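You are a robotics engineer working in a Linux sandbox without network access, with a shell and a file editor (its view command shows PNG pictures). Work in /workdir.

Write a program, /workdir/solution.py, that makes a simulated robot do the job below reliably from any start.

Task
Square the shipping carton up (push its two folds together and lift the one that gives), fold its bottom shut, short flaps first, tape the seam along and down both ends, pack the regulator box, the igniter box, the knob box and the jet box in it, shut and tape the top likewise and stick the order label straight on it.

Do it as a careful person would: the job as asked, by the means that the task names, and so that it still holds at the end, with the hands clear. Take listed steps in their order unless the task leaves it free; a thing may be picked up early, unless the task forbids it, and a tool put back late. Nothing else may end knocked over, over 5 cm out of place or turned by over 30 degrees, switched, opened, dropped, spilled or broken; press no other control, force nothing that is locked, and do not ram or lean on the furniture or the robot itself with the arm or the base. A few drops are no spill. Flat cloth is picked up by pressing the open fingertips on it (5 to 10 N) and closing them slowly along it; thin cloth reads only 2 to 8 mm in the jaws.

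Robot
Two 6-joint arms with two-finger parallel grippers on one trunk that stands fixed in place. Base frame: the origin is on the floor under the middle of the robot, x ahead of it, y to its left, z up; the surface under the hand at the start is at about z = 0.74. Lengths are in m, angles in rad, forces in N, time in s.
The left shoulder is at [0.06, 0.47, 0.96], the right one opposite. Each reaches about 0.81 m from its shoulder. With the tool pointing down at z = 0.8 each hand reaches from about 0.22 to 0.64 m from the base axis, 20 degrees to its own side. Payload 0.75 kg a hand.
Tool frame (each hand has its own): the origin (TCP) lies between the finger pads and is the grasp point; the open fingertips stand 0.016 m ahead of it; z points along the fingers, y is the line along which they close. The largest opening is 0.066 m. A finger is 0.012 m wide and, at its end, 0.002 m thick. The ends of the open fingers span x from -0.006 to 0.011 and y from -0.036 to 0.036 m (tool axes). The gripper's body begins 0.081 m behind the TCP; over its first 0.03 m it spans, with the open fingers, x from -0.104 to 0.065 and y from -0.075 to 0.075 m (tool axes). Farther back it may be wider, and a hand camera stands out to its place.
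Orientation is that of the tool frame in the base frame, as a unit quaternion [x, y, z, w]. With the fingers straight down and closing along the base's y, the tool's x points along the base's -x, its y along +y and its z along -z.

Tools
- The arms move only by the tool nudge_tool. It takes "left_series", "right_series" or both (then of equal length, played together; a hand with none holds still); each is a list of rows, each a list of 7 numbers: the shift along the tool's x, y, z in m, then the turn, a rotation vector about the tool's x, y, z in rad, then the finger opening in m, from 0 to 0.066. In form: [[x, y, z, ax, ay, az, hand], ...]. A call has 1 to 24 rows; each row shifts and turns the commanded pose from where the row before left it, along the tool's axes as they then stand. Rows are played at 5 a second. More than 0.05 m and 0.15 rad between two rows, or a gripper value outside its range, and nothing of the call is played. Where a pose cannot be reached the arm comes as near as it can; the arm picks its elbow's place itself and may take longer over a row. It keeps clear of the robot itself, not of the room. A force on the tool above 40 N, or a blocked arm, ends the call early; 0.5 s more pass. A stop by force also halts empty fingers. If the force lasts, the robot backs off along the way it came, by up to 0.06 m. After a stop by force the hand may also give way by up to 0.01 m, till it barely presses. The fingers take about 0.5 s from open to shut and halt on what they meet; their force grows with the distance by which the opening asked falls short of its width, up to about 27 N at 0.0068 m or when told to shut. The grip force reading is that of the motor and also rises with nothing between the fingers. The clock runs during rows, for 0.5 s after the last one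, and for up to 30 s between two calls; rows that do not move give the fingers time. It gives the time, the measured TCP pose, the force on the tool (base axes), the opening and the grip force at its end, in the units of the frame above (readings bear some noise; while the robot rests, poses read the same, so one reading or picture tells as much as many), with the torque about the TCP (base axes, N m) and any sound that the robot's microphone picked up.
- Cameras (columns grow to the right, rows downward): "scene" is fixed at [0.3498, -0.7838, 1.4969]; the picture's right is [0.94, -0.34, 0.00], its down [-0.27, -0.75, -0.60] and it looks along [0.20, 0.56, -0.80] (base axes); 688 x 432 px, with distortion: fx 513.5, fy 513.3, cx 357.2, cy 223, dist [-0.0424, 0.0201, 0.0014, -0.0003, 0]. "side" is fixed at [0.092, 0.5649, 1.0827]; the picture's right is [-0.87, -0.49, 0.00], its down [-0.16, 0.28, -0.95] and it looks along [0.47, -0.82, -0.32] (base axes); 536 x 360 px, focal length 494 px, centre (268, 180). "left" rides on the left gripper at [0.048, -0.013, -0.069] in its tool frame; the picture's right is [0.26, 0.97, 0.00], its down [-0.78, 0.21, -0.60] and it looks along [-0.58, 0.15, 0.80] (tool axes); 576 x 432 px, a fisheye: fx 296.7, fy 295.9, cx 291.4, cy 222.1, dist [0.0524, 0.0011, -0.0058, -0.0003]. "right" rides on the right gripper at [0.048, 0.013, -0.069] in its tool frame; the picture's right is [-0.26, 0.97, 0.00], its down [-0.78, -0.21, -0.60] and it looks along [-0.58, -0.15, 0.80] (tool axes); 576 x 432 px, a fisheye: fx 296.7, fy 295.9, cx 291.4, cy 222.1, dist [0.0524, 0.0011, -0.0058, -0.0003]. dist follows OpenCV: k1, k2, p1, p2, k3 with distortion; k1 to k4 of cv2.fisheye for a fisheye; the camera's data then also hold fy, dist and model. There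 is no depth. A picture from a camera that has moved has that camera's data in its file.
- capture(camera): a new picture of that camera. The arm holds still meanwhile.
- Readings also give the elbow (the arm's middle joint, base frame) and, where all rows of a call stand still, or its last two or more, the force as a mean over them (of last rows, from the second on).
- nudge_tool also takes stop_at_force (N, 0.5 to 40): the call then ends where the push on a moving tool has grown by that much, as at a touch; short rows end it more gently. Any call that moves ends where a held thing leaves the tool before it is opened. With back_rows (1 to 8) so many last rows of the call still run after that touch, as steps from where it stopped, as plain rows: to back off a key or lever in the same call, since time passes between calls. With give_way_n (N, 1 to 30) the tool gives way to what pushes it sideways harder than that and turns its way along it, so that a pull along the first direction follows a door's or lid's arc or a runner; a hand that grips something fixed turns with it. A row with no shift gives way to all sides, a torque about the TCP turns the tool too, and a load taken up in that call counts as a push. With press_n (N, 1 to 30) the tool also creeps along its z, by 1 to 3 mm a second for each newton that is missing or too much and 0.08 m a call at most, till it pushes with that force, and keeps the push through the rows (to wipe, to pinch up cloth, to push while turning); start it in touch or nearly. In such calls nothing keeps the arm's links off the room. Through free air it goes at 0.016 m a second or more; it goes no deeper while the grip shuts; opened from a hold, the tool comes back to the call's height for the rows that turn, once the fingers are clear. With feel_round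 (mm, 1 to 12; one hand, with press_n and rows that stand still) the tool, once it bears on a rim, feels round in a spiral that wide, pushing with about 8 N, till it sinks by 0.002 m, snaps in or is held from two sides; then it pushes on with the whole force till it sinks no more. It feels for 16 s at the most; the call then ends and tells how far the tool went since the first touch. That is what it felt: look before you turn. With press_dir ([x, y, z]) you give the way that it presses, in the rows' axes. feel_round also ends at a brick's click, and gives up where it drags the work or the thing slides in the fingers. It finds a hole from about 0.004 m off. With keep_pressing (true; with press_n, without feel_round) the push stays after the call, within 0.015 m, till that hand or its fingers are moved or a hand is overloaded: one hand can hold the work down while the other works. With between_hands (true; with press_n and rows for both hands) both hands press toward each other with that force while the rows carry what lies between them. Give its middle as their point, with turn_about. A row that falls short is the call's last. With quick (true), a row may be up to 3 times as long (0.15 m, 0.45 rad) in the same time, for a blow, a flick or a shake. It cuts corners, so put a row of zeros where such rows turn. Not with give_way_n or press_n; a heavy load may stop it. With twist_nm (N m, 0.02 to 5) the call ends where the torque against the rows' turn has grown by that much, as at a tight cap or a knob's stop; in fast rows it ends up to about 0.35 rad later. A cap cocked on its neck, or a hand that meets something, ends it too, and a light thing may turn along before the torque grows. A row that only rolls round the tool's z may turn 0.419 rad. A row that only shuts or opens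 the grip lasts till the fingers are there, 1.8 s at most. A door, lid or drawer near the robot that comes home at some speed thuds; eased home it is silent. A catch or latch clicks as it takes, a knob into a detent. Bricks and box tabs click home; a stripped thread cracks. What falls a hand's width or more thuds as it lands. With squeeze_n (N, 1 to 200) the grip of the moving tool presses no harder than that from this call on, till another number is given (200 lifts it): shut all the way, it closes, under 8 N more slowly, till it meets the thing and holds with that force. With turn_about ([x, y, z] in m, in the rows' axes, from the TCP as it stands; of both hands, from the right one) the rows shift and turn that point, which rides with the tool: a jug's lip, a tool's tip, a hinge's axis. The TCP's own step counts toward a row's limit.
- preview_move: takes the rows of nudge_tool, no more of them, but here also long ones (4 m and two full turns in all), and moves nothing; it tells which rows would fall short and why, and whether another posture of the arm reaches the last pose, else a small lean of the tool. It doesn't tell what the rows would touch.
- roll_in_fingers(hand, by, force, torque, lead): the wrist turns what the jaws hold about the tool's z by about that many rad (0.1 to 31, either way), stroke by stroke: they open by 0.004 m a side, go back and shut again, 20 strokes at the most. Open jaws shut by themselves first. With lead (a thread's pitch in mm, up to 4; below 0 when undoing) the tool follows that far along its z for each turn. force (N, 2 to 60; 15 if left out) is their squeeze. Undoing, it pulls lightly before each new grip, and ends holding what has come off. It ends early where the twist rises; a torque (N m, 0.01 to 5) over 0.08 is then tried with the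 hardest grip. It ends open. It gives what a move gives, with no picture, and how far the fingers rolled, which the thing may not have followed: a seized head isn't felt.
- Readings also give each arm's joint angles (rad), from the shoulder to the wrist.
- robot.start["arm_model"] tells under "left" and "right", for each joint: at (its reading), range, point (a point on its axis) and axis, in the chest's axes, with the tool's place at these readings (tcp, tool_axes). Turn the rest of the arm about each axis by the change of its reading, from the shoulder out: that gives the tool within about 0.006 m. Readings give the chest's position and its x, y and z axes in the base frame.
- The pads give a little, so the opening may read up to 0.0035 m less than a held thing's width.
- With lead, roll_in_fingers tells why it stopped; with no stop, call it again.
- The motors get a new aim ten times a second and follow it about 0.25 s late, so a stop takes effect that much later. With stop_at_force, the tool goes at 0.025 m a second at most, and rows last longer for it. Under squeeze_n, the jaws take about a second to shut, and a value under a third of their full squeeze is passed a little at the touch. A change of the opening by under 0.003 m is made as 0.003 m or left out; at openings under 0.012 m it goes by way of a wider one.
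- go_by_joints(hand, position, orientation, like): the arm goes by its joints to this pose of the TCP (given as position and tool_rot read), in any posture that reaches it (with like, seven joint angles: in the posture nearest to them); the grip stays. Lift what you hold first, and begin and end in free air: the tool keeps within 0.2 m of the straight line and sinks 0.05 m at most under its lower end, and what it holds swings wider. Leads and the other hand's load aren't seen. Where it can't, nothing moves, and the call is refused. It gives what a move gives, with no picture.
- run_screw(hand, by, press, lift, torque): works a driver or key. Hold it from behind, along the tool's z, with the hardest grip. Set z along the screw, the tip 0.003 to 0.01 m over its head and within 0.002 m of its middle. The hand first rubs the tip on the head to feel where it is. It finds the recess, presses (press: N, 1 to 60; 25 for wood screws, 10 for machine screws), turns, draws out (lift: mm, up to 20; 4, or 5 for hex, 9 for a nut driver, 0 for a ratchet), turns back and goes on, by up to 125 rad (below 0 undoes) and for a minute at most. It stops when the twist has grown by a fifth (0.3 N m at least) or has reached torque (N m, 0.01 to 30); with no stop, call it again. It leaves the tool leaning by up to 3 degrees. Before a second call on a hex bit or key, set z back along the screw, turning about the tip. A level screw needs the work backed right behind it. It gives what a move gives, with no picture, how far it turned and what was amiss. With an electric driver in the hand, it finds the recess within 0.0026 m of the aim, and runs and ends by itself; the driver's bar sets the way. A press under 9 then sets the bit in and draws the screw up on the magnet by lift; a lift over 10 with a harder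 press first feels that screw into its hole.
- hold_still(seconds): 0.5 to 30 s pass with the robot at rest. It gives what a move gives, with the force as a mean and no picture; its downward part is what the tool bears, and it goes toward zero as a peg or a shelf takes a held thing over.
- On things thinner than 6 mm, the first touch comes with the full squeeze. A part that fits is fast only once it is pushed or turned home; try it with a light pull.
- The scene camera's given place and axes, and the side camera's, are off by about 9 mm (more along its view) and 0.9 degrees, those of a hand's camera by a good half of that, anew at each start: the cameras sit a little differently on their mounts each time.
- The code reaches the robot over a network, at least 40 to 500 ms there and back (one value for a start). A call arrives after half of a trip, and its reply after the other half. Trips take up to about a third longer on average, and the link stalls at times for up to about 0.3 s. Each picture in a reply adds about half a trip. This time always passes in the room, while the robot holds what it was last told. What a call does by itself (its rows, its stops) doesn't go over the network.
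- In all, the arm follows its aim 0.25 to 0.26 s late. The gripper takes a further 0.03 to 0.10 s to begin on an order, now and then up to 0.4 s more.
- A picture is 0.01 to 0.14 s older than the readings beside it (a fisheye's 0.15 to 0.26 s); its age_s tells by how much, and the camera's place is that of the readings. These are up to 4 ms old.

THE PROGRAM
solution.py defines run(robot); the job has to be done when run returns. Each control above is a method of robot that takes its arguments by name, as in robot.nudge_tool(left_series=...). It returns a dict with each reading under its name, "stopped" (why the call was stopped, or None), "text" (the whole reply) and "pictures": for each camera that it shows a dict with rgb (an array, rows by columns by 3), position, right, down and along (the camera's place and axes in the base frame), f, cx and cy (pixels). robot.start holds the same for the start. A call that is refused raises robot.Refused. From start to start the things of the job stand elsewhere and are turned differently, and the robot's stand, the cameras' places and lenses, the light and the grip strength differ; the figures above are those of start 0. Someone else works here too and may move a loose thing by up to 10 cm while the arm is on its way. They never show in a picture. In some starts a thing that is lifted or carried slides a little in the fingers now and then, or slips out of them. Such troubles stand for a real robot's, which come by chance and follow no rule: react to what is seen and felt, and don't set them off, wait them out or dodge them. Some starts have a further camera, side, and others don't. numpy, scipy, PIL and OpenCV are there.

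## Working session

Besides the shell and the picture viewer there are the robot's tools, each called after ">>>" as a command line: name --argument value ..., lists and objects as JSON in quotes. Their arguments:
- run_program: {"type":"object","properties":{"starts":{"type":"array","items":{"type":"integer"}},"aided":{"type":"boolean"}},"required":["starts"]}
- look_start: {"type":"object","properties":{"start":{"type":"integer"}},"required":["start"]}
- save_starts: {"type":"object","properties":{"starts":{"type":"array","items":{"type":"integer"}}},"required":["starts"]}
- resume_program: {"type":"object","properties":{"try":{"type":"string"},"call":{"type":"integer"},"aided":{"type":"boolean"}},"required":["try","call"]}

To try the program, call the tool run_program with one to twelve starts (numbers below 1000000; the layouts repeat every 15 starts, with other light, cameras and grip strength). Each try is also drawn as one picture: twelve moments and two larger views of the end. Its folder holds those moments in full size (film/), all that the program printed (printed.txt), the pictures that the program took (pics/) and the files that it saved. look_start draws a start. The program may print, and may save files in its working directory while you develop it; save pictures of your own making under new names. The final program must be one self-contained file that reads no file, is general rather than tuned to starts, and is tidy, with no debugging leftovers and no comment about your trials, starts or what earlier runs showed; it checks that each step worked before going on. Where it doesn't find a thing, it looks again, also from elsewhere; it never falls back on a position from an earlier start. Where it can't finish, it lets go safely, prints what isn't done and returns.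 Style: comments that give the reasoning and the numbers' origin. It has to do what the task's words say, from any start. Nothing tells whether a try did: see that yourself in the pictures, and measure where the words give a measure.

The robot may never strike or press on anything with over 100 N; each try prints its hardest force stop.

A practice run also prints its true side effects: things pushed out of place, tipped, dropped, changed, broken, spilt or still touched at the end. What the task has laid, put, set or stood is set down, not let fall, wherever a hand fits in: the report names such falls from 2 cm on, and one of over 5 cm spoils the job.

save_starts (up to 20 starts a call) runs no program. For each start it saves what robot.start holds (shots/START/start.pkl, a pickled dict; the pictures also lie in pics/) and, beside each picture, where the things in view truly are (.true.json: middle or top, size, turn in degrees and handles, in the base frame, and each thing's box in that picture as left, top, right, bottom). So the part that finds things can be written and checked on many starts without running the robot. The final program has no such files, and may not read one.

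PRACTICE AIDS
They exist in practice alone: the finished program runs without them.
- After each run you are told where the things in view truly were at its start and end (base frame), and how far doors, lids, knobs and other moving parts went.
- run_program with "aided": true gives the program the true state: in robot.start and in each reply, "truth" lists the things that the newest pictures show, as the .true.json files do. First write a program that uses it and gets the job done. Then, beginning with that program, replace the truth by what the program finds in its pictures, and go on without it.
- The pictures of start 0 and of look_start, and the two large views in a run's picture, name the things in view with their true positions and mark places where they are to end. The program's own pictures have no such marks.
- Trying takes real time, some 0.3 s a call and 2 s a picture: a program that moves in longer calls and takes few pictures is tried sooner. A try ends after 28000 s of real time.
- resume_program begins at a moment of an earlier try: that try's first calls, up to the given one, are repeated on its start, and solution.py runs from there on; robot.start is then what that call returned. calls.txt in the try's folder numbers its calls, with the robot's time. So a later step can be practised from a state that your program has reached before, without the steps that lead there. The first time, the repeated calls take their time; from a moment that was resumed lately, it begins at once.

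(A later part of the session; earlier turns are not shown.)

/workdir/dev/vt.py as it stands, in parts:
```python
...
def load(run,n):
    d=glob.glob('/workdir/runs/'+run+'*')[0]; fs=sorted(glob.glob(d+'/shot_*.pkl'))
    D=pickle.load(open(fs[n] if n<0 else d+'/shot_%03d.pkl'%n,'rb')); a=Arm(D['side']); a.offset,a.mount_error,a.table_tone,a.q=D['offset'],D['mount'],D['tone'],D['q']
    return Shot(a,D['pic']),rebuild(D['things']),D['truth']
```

```bash
cd /workdir && cat src/f_erect.py; cat /tmp/t.py
```

```text
# ------------------------------------------------------ erecting the carton
# The joints give by about 1 mm for each newton, so a hand presses by aiming beyond what it touches.

PIVOT = np.array([0.405, -0.12, 0])   # where the carton is stood up and turned: clear of the feeder
COURSE = 142                          # the seam's heading at which both arms reach all round


def stop_pose(place, lean, tilt, gap):
    """The left hand as a stop behind the left fold. Its lower fingertip stands on the table,
    the upper one keeps the fold from riding up. 'lean' brings the wrist toward the robot."""
    u = heading(place[2])
    R = frame((left_of(u) * sin(lean) - Z * cos(lean)) * cos(tilt) + u * sin(tilt), -u)
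    return tipped(level(place, TABLE - 0.003) - u * (HALF_LONG + 0.004) - left_of(u) * 0.02, R, gap + 0.002, -u)


def lifter_pose(place, angle, squeeze):
    """The right fingertips against the right fold, which swings up about the end of the lower wall."""
    u = heading(place[2])
    fold = level(place, TABLE - 0.004) + u * HALF_LONG + (u * cos(angle) + Z * sin(angle)) * 2 * HALF_SHORT
    return tipped(fold - u * squeeze - left_of(u) * 0.02, frame(-Z * cos(5) - u * sin(5), -u))


def raising_ways(place, angle):
    """Ways to take the lying tube by its upper near flap and swing it onto its far end, as options for choose()."""
    u = heading(place[2])
    v, w, origin = left_of(u), u * cos(angle) + Z * sin(angle), level(place, TABLE + 0.002)
    middle, grip = origin + w * 0.084, origin + w * 0.168 - v * 0.118
    corners = np.array([origin + v * 0.136, origin - v * 0.136, origin + v * 0.136 + w * 0.168]) - middle
    for pitch, yaw in product((22, 32), (25, 35, 15, 45, 55)):
        R, poses = frame(v * cos(yaw) - u * sin(yaw), Z, u), []
        for tip in range(0, 91, 10):
            M = turn(-u, tip)
            centre = level(middle + (PIVOT - middle) * tip / 90, TABLE - (corners @ M[2]).min() + 0.03 * sin(2 * tip))
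            poses.append((centre + M @ (grip - middle) + Z * 0.002 * cos(2 * tip), turn(-u, max(pitch, tip)) @ R))
        poses = [offset(poses[0], Z * 0.08, 0.05), offset(poses[0], back=0.05)] + poses
        # With its wrist much nearer to the shoulder, the arm would meet itself.
        if np.linalg.norm(offset(poses[1], back=HAND)[0] - SHOULDER["right"]) > 0.15:
            yield pitch / 50 + abs(yaw - 25) / 100, poses, poses


def squaring_lean(rig, place):
    """The left hand's lean for squaring the carton at a place, or None if the hands cannot work there."""
    others = np.concatenate([ROOM[1:], rig.things["label"].solid(), rig.things["tape gun"].solid()])
    rim = np.pad(flat_carton(place).rim()[..., ::4, :].reshape(-1, 3), ((0, 0), (0, 1)))
    lift = [lifter_pose(place, 2, -0.015)] + [lifter_pose(place, a, 0) for a in (30, 60, 90, 118)]
    for lean in (0, -12, 12):
        stop = [stop_pose(place, lean, 30, OPEN), stop_pose(place, lean, 52, 0)]
        balls = np.vstack([hand_balls(stop[0], OPEN), hand_balls(stop[1], 0), hand_balls(lift[0], 0), rim])
        if (place[0] > rig.front + 0.06 and clearance(balls, others) > 0.008
                and rig.left.reaches(through([offset(stop[0], Z * 0.06)] + stop, 0.05, 0.15)) and rig.right.postures(lift)
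                and any(rig.right.postures(through(way, 0.05, 0.2)) for _, way, _ in raising_ways(place, 45))):
            return lean
    return None


def squaring_place(rig):
    """Where the carton lies, if it can be squared there; else the nearest place that leaves room for a miss."""
    now = rig.things["carton"].pose
    places = np.array(list(product(np.arange(0.37, 0.5, 0.015), np.arange(-0.25, 0, 0.015), (now[2], -72, -78, -84, -90))))
    misses = np.vstack([np.zeros(3), np.diag([0.012, 0.012, 3]), -np.diag([0.012, 0.012, 3])])
    if squaring_lean(rig, now) is not None:
        return now
    for place in sorted(places, key=lambda p: np.linalg.norm((p - now) * [1, 1, 0.003])):
        if all(squaring_lean(rig, place + miss) is not None for miss in misses):
            return place
    raise Trouble("there is no room to square the carton")


def sliding_ways(place, goal, spot):
    """Ways to press the open fingertips on a spot of the flat carton and take it to a goal."""
    M = turn(Z, goal[2] - place[2])
    point, target = (level(pose, TABLE) + turn(Z, pose[2]) @ spot for pose in (place, goal))
    target += (target - point) * 0.005 / max(np.linalg.norm(target - point), 0.005)   # Friction holds the hand back.
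    for lean, course in product((0, 15, 30, 45), range(0, 360, 30)):
        start = tipped(point, frame(heading(course) * sin(lean) - Z * cos(lean), heading(course + 90)))
        end = tipped(target, M @ start[1])
        poses = [offset(start, Z * 0.05), start, end, offset(end, Z * 0.05)]
        yield lean / 30, poses, poses


def slide(rig, carton, goal):
    """Slide the flat carton toward a goal. Turning it takes both hands, so where the left one
    cannot yet reach, the right one only brings it nearer."""
    place, (left, right) = carton.pose, rig.arms
    ways = {arm: [way for way in sliding_ways(place, goal, spot) if arm.reaches(through(way[1], 0.05))]
            for arm, spot in ((left, (-0.075, -0.085, -0.004)), (right, (0.2, 0, 0.002)))}
    if not all(ways.values()):
        goal = np.append((level(goal) + (heading(goal[2]) - heading(place[2])) * HALF_SHORT)[:2], place[2])
        ways = {right: sliding_ways(place, goal, (HALF_SHORT, 0, -0.002))}
    ways = {arm: rig.approach(arm, options, OPEN) for arm, options in ways.items()}
    for leg, step in ((1, 0.008), (2, 0.005), (3, 0.008)):
        rig.go({arm: way[leg] for arm, way in ways.items()}, step, touching=ways)
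    carton.pose = goal.copy()


def square_up(rig):
    """Push the folds together and lift the right one, which gives, well past the square: card springs back."""
    left, right = rig.arms
    carton = rig.things["carton"]
    for _ in range(4):
        sight(rig, right, carton)
        lean = squaring_lean(rig, carton.pose)
        log("squaring at", carton.pose, lean)  #D
        if lean is not None:
            break
        slide(rig, carton, squaring_place(rig))
    else:
        raise Trouble("the carton cannot be slid within reach")
    place, u = carton.pose, carton.axes[:, 0]
    starts = {left: offset(stop_pose(place, lean, 30, OPEN), -u * 0.016), right: lifter_pose(place, 2, -0.015)}
    for arm, gap in ((left, OPEN), (right, 0)):
        rig.approach(arm, [(0, [offset(starts[arm], Z * 0.06), starts[arm]], None)], gap)
    rig.go({arm: offset(pose, Z * 0.014) for arm, pose in starts.items()}, exact=True)
    rig.go(starts, 0.004, touching=rig.arms)
    rig.go({left: stop_pose(place, lean, 30, OPEN), right: lifter_pose(place, 2, 0)}, 0.004, touching=rig.arms)
    rig.go({right: lifter_pose(place, 2, 0.026)}, 0.004, touching=[right])
    # The arc starts from where the fold has really come to. The fingers lift it by friction,
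    # with 22 N at first; once it has begun to give, a light push does.
    slack = u * ((right.pose[0] - lifter_pose(place, 2, 0)[0]) @ u)
    log("slack", slack @ u)  #D

    def swing(angles, squeeze):
        rig.follow({right: [offset(lifter_pose(place, a, squeeze(a)), slack) for a in angles]}, [right])
        rig.state(angles[-1])  #D

    swing(range(3, 25), lambda a: np.interp(a, (8, 24), (0.03, 0.012)))
    # If the carton has risen whole, still folded, it holds the hand 7 mm farther off the arc. A harder push opens it.
    for push in (0.026, 0.036, None):
        log("lag", round((right.pose[0] - right.aim[0]) @ u * 1000, 1))  #D
        if (right.pose[0] - right.aim[0]) @ u < 0.016:
            break
        if push is None:
            swing(range(24, 1, -2), lambda a: 0.012)
            raise Trouble("the fold does not give")
        swing([24] * 4, lambda a: push)
        swing([24] * 4, lambda a: 0.012)
    for gap, tilt in zip(np.linspace(0.055, 0, 6), np.linspace(33, 52, 6)):   # The stop makes way for the rising wall.
        left.grip = gap
        rig.go({left: stop_pose(place, lean, tilt, gap)}, 0.003, touching=[left])
    swing(range(26, 119, 2), lambda a: 0.008)
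    rig.call("hold_still", seconds=3)
    swing(range(116, 40, -3), lambda a: -0.004)
    rig.shift({right: u * 0.04 + Z * 0.08, left: Z * 0.1 - u * 0.08})
    rig.things["carton"] = lying_tube(place, 48)


def squared(rig):
    """Whether the tube stays open far enough for a hand to take its upper flap."""
    place = rig.things["carton"].pose
    carton, _ = examine(rig, *[lying_tube(place, angle) for angle in (48, 36, 60, 24, 3)])
    if carton.pose[3] < 20:
        rig.things["carton"] = flat_carton(carton.pose[:3])
    return carton.pose[3] >= 20


def stand_up(rig):
    """Stand the tube on its far end. Its bottom flaps, which lay toward the robot, then point up."""
    arm, carton = rig.right, rig.things["carton"]
    poses = rig.approach(arm, raising_ways(carton.pose, carton.pose[3]), 0.05)
    rig.go({arm: poses[1]}, exact=True)
    rig.go({arm: poses[2]}, 0.01, exact=True)
    rig.jaws({arm: 0.015})
    arm.grip, arm.held = 0, carton
    rig.follow({arm: through(poses[2:], 0.012, 0.05)}, [arm])
    rig.state()  #D
    rig.release(arm, 0.03)
    rig.go({arm: offset(arm.aim, back=0.07)})
    rig.things["carton"] = Carton(False, PIVOT, carton.pose[2] + 180, 80)


def stands(rig):
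    carton = rig.things["carton"]
    if isinstance(carton, Carton):
        guesses = [carton, carton.altered(3, 65), lying_tube(carton.pose - [0, 0, 180, 0, 0, 0, 0, 0], 48)]
    else:
        guesses = [carton, Carton(False, PIVOT, carton.pose[2] + 180, 80)]
    return isinstance(examine(rig, *guesses)[0], Carton)


def taping_spot(rig):
    """The right shoulder bears the tape gun only up to 0.62 m out. From here both ends of the seam need 0.58."""
    return np.array([0.39, -0.085, 0])


def packing_spot(rig):
    """As far to the left as the feeder allows, for the sake of the left arm's reach."""
    for y in np.arange(-0.035, -0.1, -0.004):
        rim = Carton(False, (0.39, y), COURSE).rim().reshape(-1, 3)
        if clearance(np.pad(rim, ((0, 0), (0, 1))), rig.things["label"].solid()) > 0.012:
            break
    return np.array([0.39, y, 0])


def carry(rig, spot):
    """Take the carton by its near long flap and bring it to a spot. If it has to be turned, it is lifted for that."""
    arm, carton, goal, options = rig.right, rig.things["carton"], spot(rig), []
    stages = [(goal, COURSE, 0.002), (goal, COURSE, -0.002)]
    if abs(wrap(COURSE - carton.pose[2])) > 20:
        stages[:1] = (carton.pose, carton.pose[2], 0.015), (PIVOT, COURSE, 0.015), (goal, COURSE, 0.015)
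    rise = Z * cos(carton.pose[6]) + carton.v * sin(carton.pose[6])
    for lean, side in product((0, 15, 30, 45), (1, -1)):
        grip = (carton.at(0, -0.087, -0.002) + rise * 0.061,
                frame(carton.t * sin(lean) - rise * cos(lean), carton.v * side - rise * (rise @ carton.v) * side))
        poses = [offset(grip, Z * 0.02, 0.06), grip]
        for centre, course, up in stages:
            M = turn(Z, course - carton.pose[2])
            poses.append((level(centre, up) + M @ (grip[0] - level(carton.pose)), M @ grip[1]))
        options.append((lean / 100, poses, poses))
    poses = rig.approach(arm, options, 0.05)
    rig.go({arm: poses[1]}, 0.01, exact=True)
    rig.grasp(arm, carton, 0.001, 0.006)
    rig.follow({arm: through(poses[1:-1], 0.01, 0.06)})
    rig.go({arm: poses[-1]}, 0.005, touching=[arm])
    rig.release(arm, 0.04)
    rig.go({arm: offset(arm.aim, Z * 0.02, 0.06)})
    carton.pose[:3] = *goal[:2], COURSE


def stands_at(rig, spot):
    carton = rig.things["carton"]
    carton, _ = examine(rig, carton, carton.altered(3, carton.pose[3] - 10))
    return np.linalg.norm(level(carton.pose) - spot(rig)) < 0.018 and abs(wrap(carton.pose[2] - COURSE)) < 6


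def turn_over(rig):
    """Clamp two opposite upright edges in the open jaws and roll the carton over about that diagonal."""
    carton = rig.things["carton"]
    corner, inward = carton.t * 0.124 + carton.v * 0.089, -unit(carton.t + carton.v)
    start, middle, end = level(carton.pose, 0.835), np.array([0.41, -0.06, 0.965]), level(PIVOT, 0.832)
    swing = 138 - carton.pose[2]   # At this heading both wrists can roll a half turn.
    # Middle of the grip, swing, roll, the hands' pitch and how far they stand off; they press 11 mm beyond the edges.
    keys = [(start + Z * 0.1, 0, 0, 25, 0.06), (start, 0, 0, 25, 0.03), (start, 0, 0, 25, -0.011),
            (start + Z * 0.02, 0, 0, 25, -0.011), (middle, swing, 0, 0, -0.011), (middle, swing, 90, 0, -0.011),
            (middle, swing, 180, 0, -0.011), (end + Z * 0.04, swing, 180, -25, -0.011), (end, swing, 180, -25, -0.011),
            (end, swing, 180, -25, 0.03), (end + Z * 0.09, swing, 180, -25, 0.07)]
    counts = 5, 8, 5, 10, 15, 15, 12, 8, 4, 4

    def pose(arm, centre, swing, roll, pitch, off):
        M, n = turn(Z, swing) @ turn(unit(corner), -roll), inward * arm.sign
        R = M @ frame(n * cos(pitch) - Z * sin(pitch), left_of(n), -Z)
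        # A square edge sinks half the opening deep between the fingers.
        return tipped(centre + M @ (corner * arm.sign + n * (OPEN / 2 - off)), R)

    legs = {arm: [[pose(arm, *[x + (y - x) * s for x, y in zip(a, b)]) for s in np.linspace(0, 1, count + 1)]
                  for a, b, count in zip(keys, keys[1:], counts)] for arm in rig.arms}
    for arm in rig.arms:
        rig.approach(arm, [(0, sum(legs[arm], []), None)], OPEN)
    rig.go({arm: legs[arm][0][-1] for arm in rig.arms}, exact=True)
    for i in range(1, len(counts)):
        rig.follow({arm: legs[arm][i][1:] for arm in rig.arms}, rig.arms if i < 9 else ())
        rig.state(i)  #D
    rig.things["carton"] = Carton(True, end, bearing(turn(unit(corner), 180) @ carton.t) + swing)


def is_upright(rig):
    carton = rig.things["carton"]
    other = Carton(not carton.upright, carton.pose, carton.pose[2], 90, [90 * carton.upright] * 4)
    return examine(rig, carton, other)[0].upright


exec(open('/workdir/dev/vt.py').read())
ims=[]
for run in sys.argv[1:]:
    ref=pickle.load(open(f'/workdir/runs/{run}/state_0.pkl','rb'))[2]; shots=[]
    for n in range(1,15):
        s,things,T=load(run,n); a=ref[s.arm.side=='right']; s.arm.offset,s.arm.mount_error,s.arm.table_tone=a['offset'],a['mount_error'],a['table_tone']; shots.append(s)
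    P=grid(np.arange(0.95,0.55,-0.004),np.arange(0.3,-0.7,-0.004),TABLE)
    seen=sum(sample(s.lit,s.pixels(P)) for s in shots); pap=sum(sample(s.colour('paper'),s.pixels(P)) for s in shots); tab=sum(sample(s.colour('table'),s.pixels(P)) for s in shots)
    im=(np.dstack([pap/(seen+0.1),tab/(seen+0.1),seen/14*0])*255).clip(0,255).astype(np.uint8)
    for x in (0.64,0.7,0.8): im[int((0.95-x)/0.004),::4]=255
    im[::4,75]=255; im[::4,200]=255
    cv2.putText(im,run,(2,10),0,0.35,(0,0,255)); ims.append(cv2.resize(im,None,fx=1.25,fy=1.25))
sheet(ims,4)
```

```bash
cd /workdir && python3 /tmp/t.py 062_start8 062_start9 062_start10 062_start11 062_start12 062_start13 062_start14 090_start0 090_start3 090_start8 && ls -la /tmp/m.png; ls runs | tail -20; python3 -c "
import pickle
T=pickle.load(open('dev/truths.pk','rb'))
print(type(T))
for k in [0]:
    for t in (T[k].values() if isinstance(T[k],dict) else T[k]): print(t if not isinstance(t,dict) else {a:t[a] for a in t if a in('name','centre','size','yaw','top')})
"
```

```text
-rw-r--r-- 1 agent agent 508919 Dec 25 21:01 /tmp/m.png
076_start3
077_start3
078_start3
079_start3
080_start3
081_start0
081_start13
081_start3
081_start8
082_start13
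083_start13
084_start13
085_start13
086_start13
087_start13
088_start13
089_start13
090_start0
090_start3
090_start8
<class 'dict'>
{'name': 'shipping carton', 'centre': [0.57, -0.259, 0.742], 'size': [0.24, 0.101, 0.004], 'yaw': -93.0}
{'name': 'regulator box', 'centre': [0.443, 0.027, 0.759], 'size': [0.055, 0.09, 0.038], 'yaw': 161.0}
{'name': 'shipping carton inside', 'top': [0.526, -0.256, 0.828], 'size': [0.228, 0.158], 'yaw': -93.0}
{'name': 'igniter box', 'centre': [0.352, 0.095, 0.755], 'size': [0.045, 0.085, 0.03], 'yaw': -6.0}
{'name': 'knob box', 'centre': [0.566, -0.071, 0.759], 'size': [0.052, 0.052, 0.038], 'yaw': -98.0}
{'name': 'jet box', 'centre': [0.452, 0.194, 0.753], 'size': [0.04, 0.05, 0.026], 'yaw': 140.0}
{'name': 'order label', 'centre': [0.542, 0.068, 0.815], 'size': [0.076, 0.114, 0.0], 'yaw': -92.0}
{'name': 'shipping carton left bottom flap', 'centre': [0.482, -0.219, 0.749]}
{'name': 'shipping carton front bottom flap', 'centre': [0.476, -0.254, 0.742]}
{'name': 'shipping carton back bottom flap', 'centre': [0.467, -0.423, 0.752]}
{'name': 'shipping carton left wall', 'centre': [0.572, -0.224, 0.749]}
{'name': 'shipping carton right bottom flap', 'centre': [0.469, -0.459, 0.745]}
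{'name': 'shipping carton back wall', 'centre': [0.561, -0.428, 0.752]}
{'name': 'shipping carton right wall', 'centre': [0.559, -0.464, 0.745]}
{'name': 'rack post', 'centre': [0.539, 0.393, 0.806], 'size': [0.012, 0.012, 0.124], 'yaw': -90.0}
{'name': 'brass thumb nut', 'centre': [0.466, 0.393, 0.761], 'size': [0.025, 0.025, 0.015], 'yaw': -90.0}
{'name': 'red tape gun', 'centre': [0.621, -0.69, 0.769], 'size': [0.307, 0.125, 0.058], 'yaw': 28.0}
{'name': 'shipping carton right top flap', 'centre': [0.648, -0.468, 0.745]}
{'name': 'shipping carton back top flap', 'centre': [0.654, -0.434, 0.752]}
{'name': 'shipping carton front top flap', 'centre': [0.664, -0.264, 0.742]}
{'name': 'label feeder', 'centre': [0.568, 0.068, 0.777], 'size': [0.12, 0.118, 0.075], 'yaw': -92.0}
{'name': 'shipping carton left top flap', 'centre': [0.662, -0.229, 0.749]}
{'name': 'parts board', 'centre': [0.449, 0.369, 0.753], 'size': [0.1, 0.24, 0.026], 'yaw': -90.0}
{'name': 'short burner tube', 'centre': [0.44, 0.464, 0.749], 'size': [0.028, 0.202, 0.019], 'yaw': -89.0}
{'name': 'short heat tent', 'centre': [0.629, 0.439, 0.75], 'size': [0.054, 0.226, 0.02], 'yaw': 1.0}
```

View /tmp/m.png

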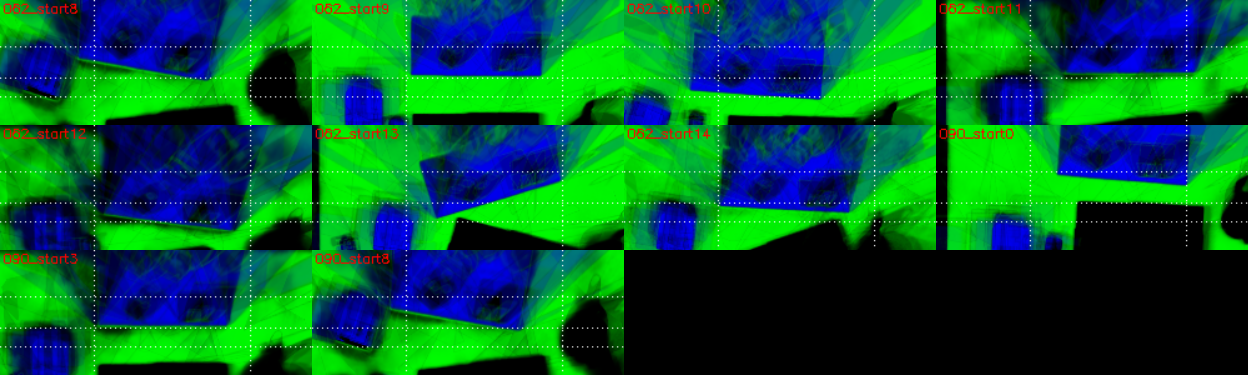

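View /workdir/start0/pics/000_scene.png

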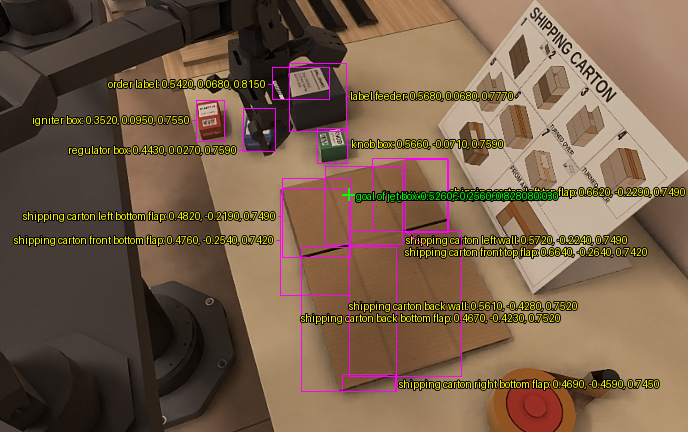

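```bash
cd /workdir && cat src/b_vision.py | sed -n 1,215p
```

```text
# ------------------------------------------------------------------ vision
# Only the hand cameras are used: they can be put wherever the view is good.
# Each thing is a model of known size whose outline is fitted to colour edges.

def soft(x):
    return 1 / (1 + np.exp(-np.clip(x, -30, 30)))


def tones(rgb):
    """Log ratios R/G and G/B, which shade leaves alone, and the log brightness."""
    c = np.log(rgb + 4)
    return np.stack([c[..., 0] - c[..., 1], c[..., 1] - c[..., 2], c.max(-1)], -1)


def sample(image, pixels):
    """Interpolated values at any array of pixel places; zero outside the picture."""
    flat = pixels.reshape(-1, 2).astype(np.float32)
    sheet = np.resize(flat, (len(flat) // 1000 + 1, 1000, 2))
    values = cv2.remap(image, sheet, None, cv2.INTER_LINEAR).reshape(-1, *image.shape[2:])
    return values[:len(flat)].reshape(*pixels.shape[:-1], *image.shape[2:])


def grid(xs, ys, z):
    return np.stack(np.broadcast_arrays(np.asarray(xs)[:, None], np.asarray(ys)[None, :], z), -1)


# Colours as log ratios (R/G, G/B) less those of the table top, which takes out the
# light and the camera's cast, each with the distance it may stray off that hue.
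COLOURS = {"card": (0.18, 0.16, 0.07), "tape": (0.37, 0.70, 0.13), "paper": (-0.05, -0.18, 0.07),
           "blue": (-0.22, -0.50, 0.12), "red": (0.65, 0.07, 0.13), "green": (-0.36, 0.09, 0.12),
           "yellow": (0.12, 0.58, 0.10)}


class Shot:
    """A picture from a hand's fisheye camera, with the joint angles it was taken at."""

    def __init__(self, arm, picture):
        self.arm, self.q = arm, arm.q.copy()
        self.focal = np.array([picture["f"], picture["fy"]])
        self.centre = np.array([picture["cx"], picture["cy"]])
        self.dist = picture["dist"]
        U, _, V = np.linalg.svd(np.column_stack([picture[k] for k in ("right", "down", "along")]))
        p, R = forward(arm.side, self.q)
        self.mount = R.T @ (picture["position"] - p), R.T @ U @ V
        self.slack = np.zeros(3)
        self.rgb = cv2.GaussianBlur(picture["rgb"].astype(np.float32), (0, 0), 0.8)
        tone = tones(cv2.GaussianBlur(self.rgb, (0, 0), 0.8))
        self.tone = tone - self.table_tone(tone).astype(np.float32)
        # The robot is nearly black: less than 0.4 of the table's brightness.
        self.lit = soft((self.tone[..., 2] + 0.9) / 0.08)
        self.maps = {}

    def table_tone(self, tone):
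        """Tone of the table top, the brightest yellowish surface in the working area."""
        seen = sample(tone, self.pixels(grid(np.arange(0.31, 0.62, 0.005), np.arange(-0.6, 0.25, 0.005), TABLE)))
        seen = seen[seen[..., 2] > 3.5]
        known = self.arm.table_tone
        if known is not None:
            seen = seen[np.linalg.norm(seen[:, :2] - known[:2], axis=1) < 0.1]
            if len(seen) < 300:
                return np.append(known[:2], np.percentile(tone[..., 2], 95))
        if not len(seen):
            raise Trouble("the table is not in view")
        green = seen[:, 2] - np.maximum(seen[:, 0], 0)
        found = np.median(seen[green >= np.percentile(green, 85 if known is None else 50)], axis=0)
        if known is None:
            self.arm.table_tone = found
        return found

    def camera(self):
        """True place and axes of the camera, by the arm's calibration."""
        p, R = forward(self.arm.side, self.q + self.arm.offset)
        error = self.arm.mount_error
        return p + R @ (self.mount[0] + error[3:]), rot(self.slack) @ R @ rot(error[:3]) @ self.mount[1]

    def bent(self, angle):
        k, a = self.dist, np.minimum(angle**2, 2.2)
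        return angle * (1 + a * (k[0] + a * (k[1] + a * (k[2] + a * k[3]))))

    def pixels(self, points):
        p, R = self.camera()
        v = (points - p) @ R
        r = np.hypot(v[..., 0], v[..., 1]) + 1e-12
        return v[..., :2] * (self.bent(np.arctan2(r, v[..., 2])) / r)[..., None] * self.focal + self.centre

    def rays(self, pixels):
        m = (pixels - self.centre) / self.focal
        r = np.linalg.norm(m, axis=-1, keepdims=True) + 1e-12
        angles = np.linspace(0, 1.6, 200)
        a = np.interp(r, self.bent(angles), angles)
        return np.concatenate([m / r * np.sin(a), np.cos(a)], -1) @ self.camera()[1].T

    def colour(self, name):
        """For each pixel, how surely (0 to 1) it has this colour."""
        if name not in self.maps:
            a, b, bright = np.moveaxis(self.tone, -1, 0)
            if name == "table":
                like = soft((0.07 - np.hypot(a, b)) / 0.012) * soft((bright + 0.7) / 0.08)
            else:
                ca, cb, stray = COLOURS[name]
                size = np.hypot(ca, cb)
                along, off = (a * ca + b * cb) / size**2, np.abs(a * cb - b * ca) / size
                floor = {"paper": -0.45, "tape": -1.8}.get(name, -1.3)
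                like = (soft((along - 0.5) / 0.1) * soft((stray * (1 + 0.5 * np.maximum(along, 0)) - off) / 0.015)
                        * soft((bright - floor) / 0.08))
            self.maps[name] = like.astype(np.float32)
        return self.maps[name]

    def share(self, name, points):
        """Of those points that the robot does not hide: the share with this colour, and their count."""
        pixels = self.pixels(points)
        seen = sample(self.lit, pixels) > 0.5
        return (sample(self.colour(name), pixels)[seen] > 0.5).mean() if seen.any() else 0.0, seen.sum()

    def outline(self, thing, pose=None):
        """Which of a thing's edge points lie on its outline here, their pixels and outward normals."""
        rim = self.pixels(thing.rim(pose))
        mask = np.zeros(self.lit.shape, np.uint8)
        for face in np.round(np.clip(rim, -2000, 2000) * 8).astype(np.int32):
            cv2.fillPoly(mask, [face.reshape(-1, 2)], 255, shift=3)
        along = np.gradient(rim, axis=2)
        normal = (along / (np.linalg.norm(along, axis=-1, keepdims=True) + 1e-9))[..., ::-1] * [1, -1]
        ahead, behind = sample(mask, rim + 2 * normal) > 127, sample(mask, rim - 2 * normal) > 127
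        good = (ahead != behind) & (rim > 4).all(-1) & (rim < np.array(mask.shape[::-1]) - 5).all(-1)
        good[:, :, [0, -1]] = False
        index, rim = np.flatnonzero(good), rim.reshape(-1, 2)
        index = index[np.unique(np.round(rim[index] / 4), axis=0, return_index=True)[1]]
        return index, rim[index], np.where(ahead[..., None], -normal, normal).reshape(-1, 2)[index]

    def straddle(self, thing, width, pose=None):
        """Points (2, n, 3) that lie 'width' inside and outside a thing's outline; 60 pairs at the most."""
        index, pixels, normals = self.outline(thing, pose)
        thin = slice(None, None, len(index) // 60 + 1)
        points = thing.rim(pose).reshape(-1, 3)[index[thin]]
        out = self.rays(pixels[thin] + normals[thin]) - self.rays(pixels[thin])
        out *= width / np.linalg.norm(out, axis=1, keepdims=True)
        return np.array([points - out, points + out])

    def contrast(self, thing, pairs):
        """For sets of such points: the share of pairs with the thing's colour inside and another outside."""
        if pairs.shape[2] < 8:
            return np.zeros(len(pairs))
        pixels, own = self.pixels(pairs), self.colour(thing.colour)
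        other = (1 - own) * (1 if thing.colour == "paper" else self.lit)
        return (sample(own, pixels[:, 0]) * sample(other, pixels[:, 1])).sum(1) / max(pairs.shape[2], 30)

    def edges(self, thing, pixels, normals, reach):
        """Along each normal: the offset in pixels at which the thing's colour ends, and how clearly."""
        steps, rows = np.arange(-reach - 5, reach + 6), np.arange(len(pixels))
        line = pixels[:, None] + normals[:, None] * steps[:, None]
        own, rgb = sample(self.colour(thing.colour), line), sample(self.rgb, line)

        def mean(values, first, last):
            return np.mean([values[:, 5 + d:6 + d + 2 * reach] for d in range(first, last + 1)], axis=0)

        jump = mean(rgb, -3, -2) - mean(rgb, 2, 3)
        size = np.linalg.norm(jump, axis=-1)
        score = mean(own, -4, -2) * (1 - mean(own, 2, 5)) * size / (size + 10) * (1 - 0.3 * (steps[5:-5] / reach)**2)
        if thing.colour != "paper":  # An edge against black is a finger, except on the black label feeder.
            score *= mean(sample(self.lit, line), 3, 5)
        best = score.argmax(1)
        profile = np.einsum("nkc,nc->nk", rgb[rows[:, None], best[:, None] + np.arange(1, 10)], jump[rows, best])
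        slope = np.maximum(-np.diff(profile), 0)**3 + 1e-9
        return steps[5 + best] + slope @ (np.arange(8) - 3.5) / slope.sum(1), score[rows, best]


class Thing:
    """A model made of flat faces. Its pose is x, y, a heading in degrees and any further shape values."""

    def __init__(self, name, colour, shape, pose, z=TABLE, detail=12, bulk=np.zeros((0, 4, 3))):
        self.name, self.colour, self.shape, self.z, self.detail = name, colour, shape, z, detail
        self.pose, self.bulk = np.array(pose, float), bulk   # bulk: parts of other colours

    @property
    def centre(self):
        return level(self.pose, self.z)

    @property
    def axes(self):
        return turn(Z, self.pose[2])

    def altered(self, index, values):
        """A copy with some values of the pose changed."""
        other = copy.copy(self)
        other.pose = self.pose.copy()
        other.pose[index] = values
        return other

    def faces(self, pose=None):
        pose = self.pose if pose is None else pose
        return self.shape(*pose[3:]) @ turn(Z, pose[2]).T + level(pose, self.z)

    def solid(self):
        return np.concatenate([self.faces(), self.bulk @ self.axes.T + self.centre])

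    def rim(self, pose=None):
        faces, s = self.faces(pose), np.linspace(0, 1, self.detail)[:, None]
        return faces[:, :, None] * (1 - s) + np.roll(faces, -1, 1)[:, :, None] * s


def seek(shots, thing, span, swing, step):
    """Try poses within 'span' and 'swing' of the present one and keep the one with the best contrast."""
    radius = np.linalg.norm(thing.shape(*thing.pose[3:])[..., :2], axis=-1).max()
    shifts = np.arange(-round(span / step), round(span / step) + 1) * step
    shifts = grid(shifts, shifts, 0).reshape(-1, 1, 1, 3)
    best, start = (0, thing.pose), thing.pose
    for angle in np.linspace(-swing, swing, 2 * int(np.ceil(np.radians(swing) * radius / step)) + 1):
        pose = start + np.eye(len(start))[2] * angle
        score = sum(shot.contrast(thing, shot.straddle(thing, 0.8 * step, pose) + shifts) for shot in shots)
        if score.max() > best[0]:
            best = score.max(), pose + np.pad(shifts[score.argmax(), 0, 0, :2], (0, len(pose) - 2))
    thing.pose = best[1]
    return best[0]
```

```bash
cd /workdir && sed -n 215,310p src/b_vision.py
```

```text
def align(shot, things):
    """Turn a camera whose arm is not yet calibrated (it may be 7 degrees off) onto the known things."""
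    place, axes = shot.camera()
    tilts = np.radians(np.arange(-7, 7.1))
    turns = np.array(list(product(tilts, tilts, tilts[1::2]))) @ axes.T
    matrices = Rotation.from_rotvec(turns).as_matrix()[:, None]
    score = sum(shot.contrast(t, place + (shot.straddle(t, 0.016 * np.linalg.norm(t.centre - place)) - place) @ matrices)
                for t in things)
    if np.max(score) > 0.3:
        shot.slack[:] = turns[score.argmax()]
    return np.max(score) > 0.3


def adjust(pairs, unknowns, reaches=(8, 4, 3)):
    """Move the unknowns until each thing's outline lies on the edges in its shots.

    pairs: (shot, thing). unknowns: (array to change in place, its likely value, its spread).
    Returns for each pair the count of points that fit and the count that the robot does not hide."""
    slots = [(array, i, np.broadcast_to(likely, array.shape)[i], np.broadcast_to(spread, array.shape)[i])
             for array, likely, spread in unknowns for i in range(len(array))]
    for reach in reaches:
        rows, misfit, tally = [np.eye(len(slots))], [[(a[i] - likely) / spread for a, i, likely, spread in slots]], []
        for shot, thing in pairs:
            index, pixels, normals = shot.outline(thing)
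            if len(index) < 8:
                tally.append((0, 0))
                continue
            offset, clear = shot.edges(thing, pixels, normals, reach)
            fits = (clear > 0.2) & (np.abs(offset) < 2)
            tally.append((fits.sum(), (fits | (sample(shot.lit, pixels - 3 * normals) > 0.5)).sum()))
            # Errors of neighbouring points go together, so each counts as good to 3 pixels only.
            weight = np.sqrt(clear * (clear > 0.2) / (1 + (3 * offset / reach)**2)) / 3
            slopes = np.zeros((len(index), len(slots)))
            for j, (array, i, _, spread) in enumerate(slots):
                if any(array is a for a in (thing.pose, shot.slack, shot.arm.offset, shot.arm.mount_error)):
                    array[i] += 1e-3 * spread
                    slopes[:, j] = ((shot.pixels(thing.rim().reshape(-1, 3)[index]) - pixels) * normals).sum(1) / 1e-3
                    array[i] -= 1e-3 * spread
            rows.append(slopes * weight[:, None])
            misfit.append(-offset * weight)
        change = np.linalg.lstsq(np.vstack(rows), -np.concatenate(misfit), rcond=None)[0]
        for (array, i, _, spread), d in zip(slots, change):
            array[i] += d * spread
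    return np.array(tally)


def loose(thing):
    """A thing's pose as an unknown for adjust(), hardly tied to its present value."""
    return thing.pose, thing.pose.copy(), [0.03, 0.03, 15, 4, 6, 6, 6, 6][:len(thing.pose)]


def refine(shots, thing, reaches=(8, 4, 3)):
    """Fit a thing's pose. Returns the share of its visible outline that fits, and how many points do."""
    fits, shown = adjust([(shot, thing) for shot in shots], [loose(thing)], reaches).sum(0)
    return fits / max(shown, 1), fits


def find(shots, thing, zone, swing):
    """Look for a thing anywhere in a zone (x from, to, y from, to): where its colour is densest,
    the outline is tried. Returns what refine() gives for the best place."""
    faces = thing.shape(*thing.pose[3:])
    low, high = faces.min((0, 1)), faces.max((0, 1))
    size, middle, start = (high - low)[:2].min(), (low + high) / 2, thing.pose.copy()
    points = grid(np.arange(*zone[:2], 0.005), np.arange(*zone[2:], 0.005), thing.z + middle[2])
    votes = sum(sample(shot.colour(thing.colour), shot.pixels(points)) for shot in shots)
    votes = cv2.GaussianBlur(votes, (0, 0), 0.35 * size / 0.005, borderType=cv2.BORDER_CONSTANT)
    best = (0, 0), start
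    for _ in range(3):
        peak = points.reshape(-1, 3)[votes.argmax()]
        if votes.max() < 0.08 or best[0][0] > 0.7:
            break
        votes[np.linalg.norm(points - peak, axis=-1) < 0.6 * size] = 0
        thing.pose = np.append((peak - turn(Z, start[2]) @ middle)[:2], start[2:])
        step = np.clip(size / 16, 0.004, 0.012)
        seek(shots, thing, 5 * step, swing, step)
        best = max(best, (refine(shots, thing, (12, 8, 4, 3) if step > 0.006 else (6, 4, 3)), thing.pose.copy()), key=lambda b: b[0][0] * b[0][1])
    thing.pose = best[1]
    return best[0]


def calibrate(shots, things, slack):
    """Fit the arms' joint offsets, their cameras' mounts and the things' poses to all shots at once.

    The spreads are the robot's stated errors. Each shot may turn by 'slack' (rad) on its own account."""
    arms = list(dict.fromkeys(shot.arm for shot in shots))
    unknowns = ([(arm.offset, 0, np.radians([0.7, 0.5, 0.5, 2.5, 2.5, 2.5])) for arm in arms]
                + [(arm.mount_error, 0, [0.008] * 3 + [0.0035] * 3) for arm in arms]
                + [(shot.slack, 0, slack) for shot in shots if slack] + [loose(thing) for thing in things])
    return adjust(list(product(shots, things)), unknowns, (10, 6) if slack > 0.005 else (5, 3)).reshape(len(shots), -1, 2)
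```

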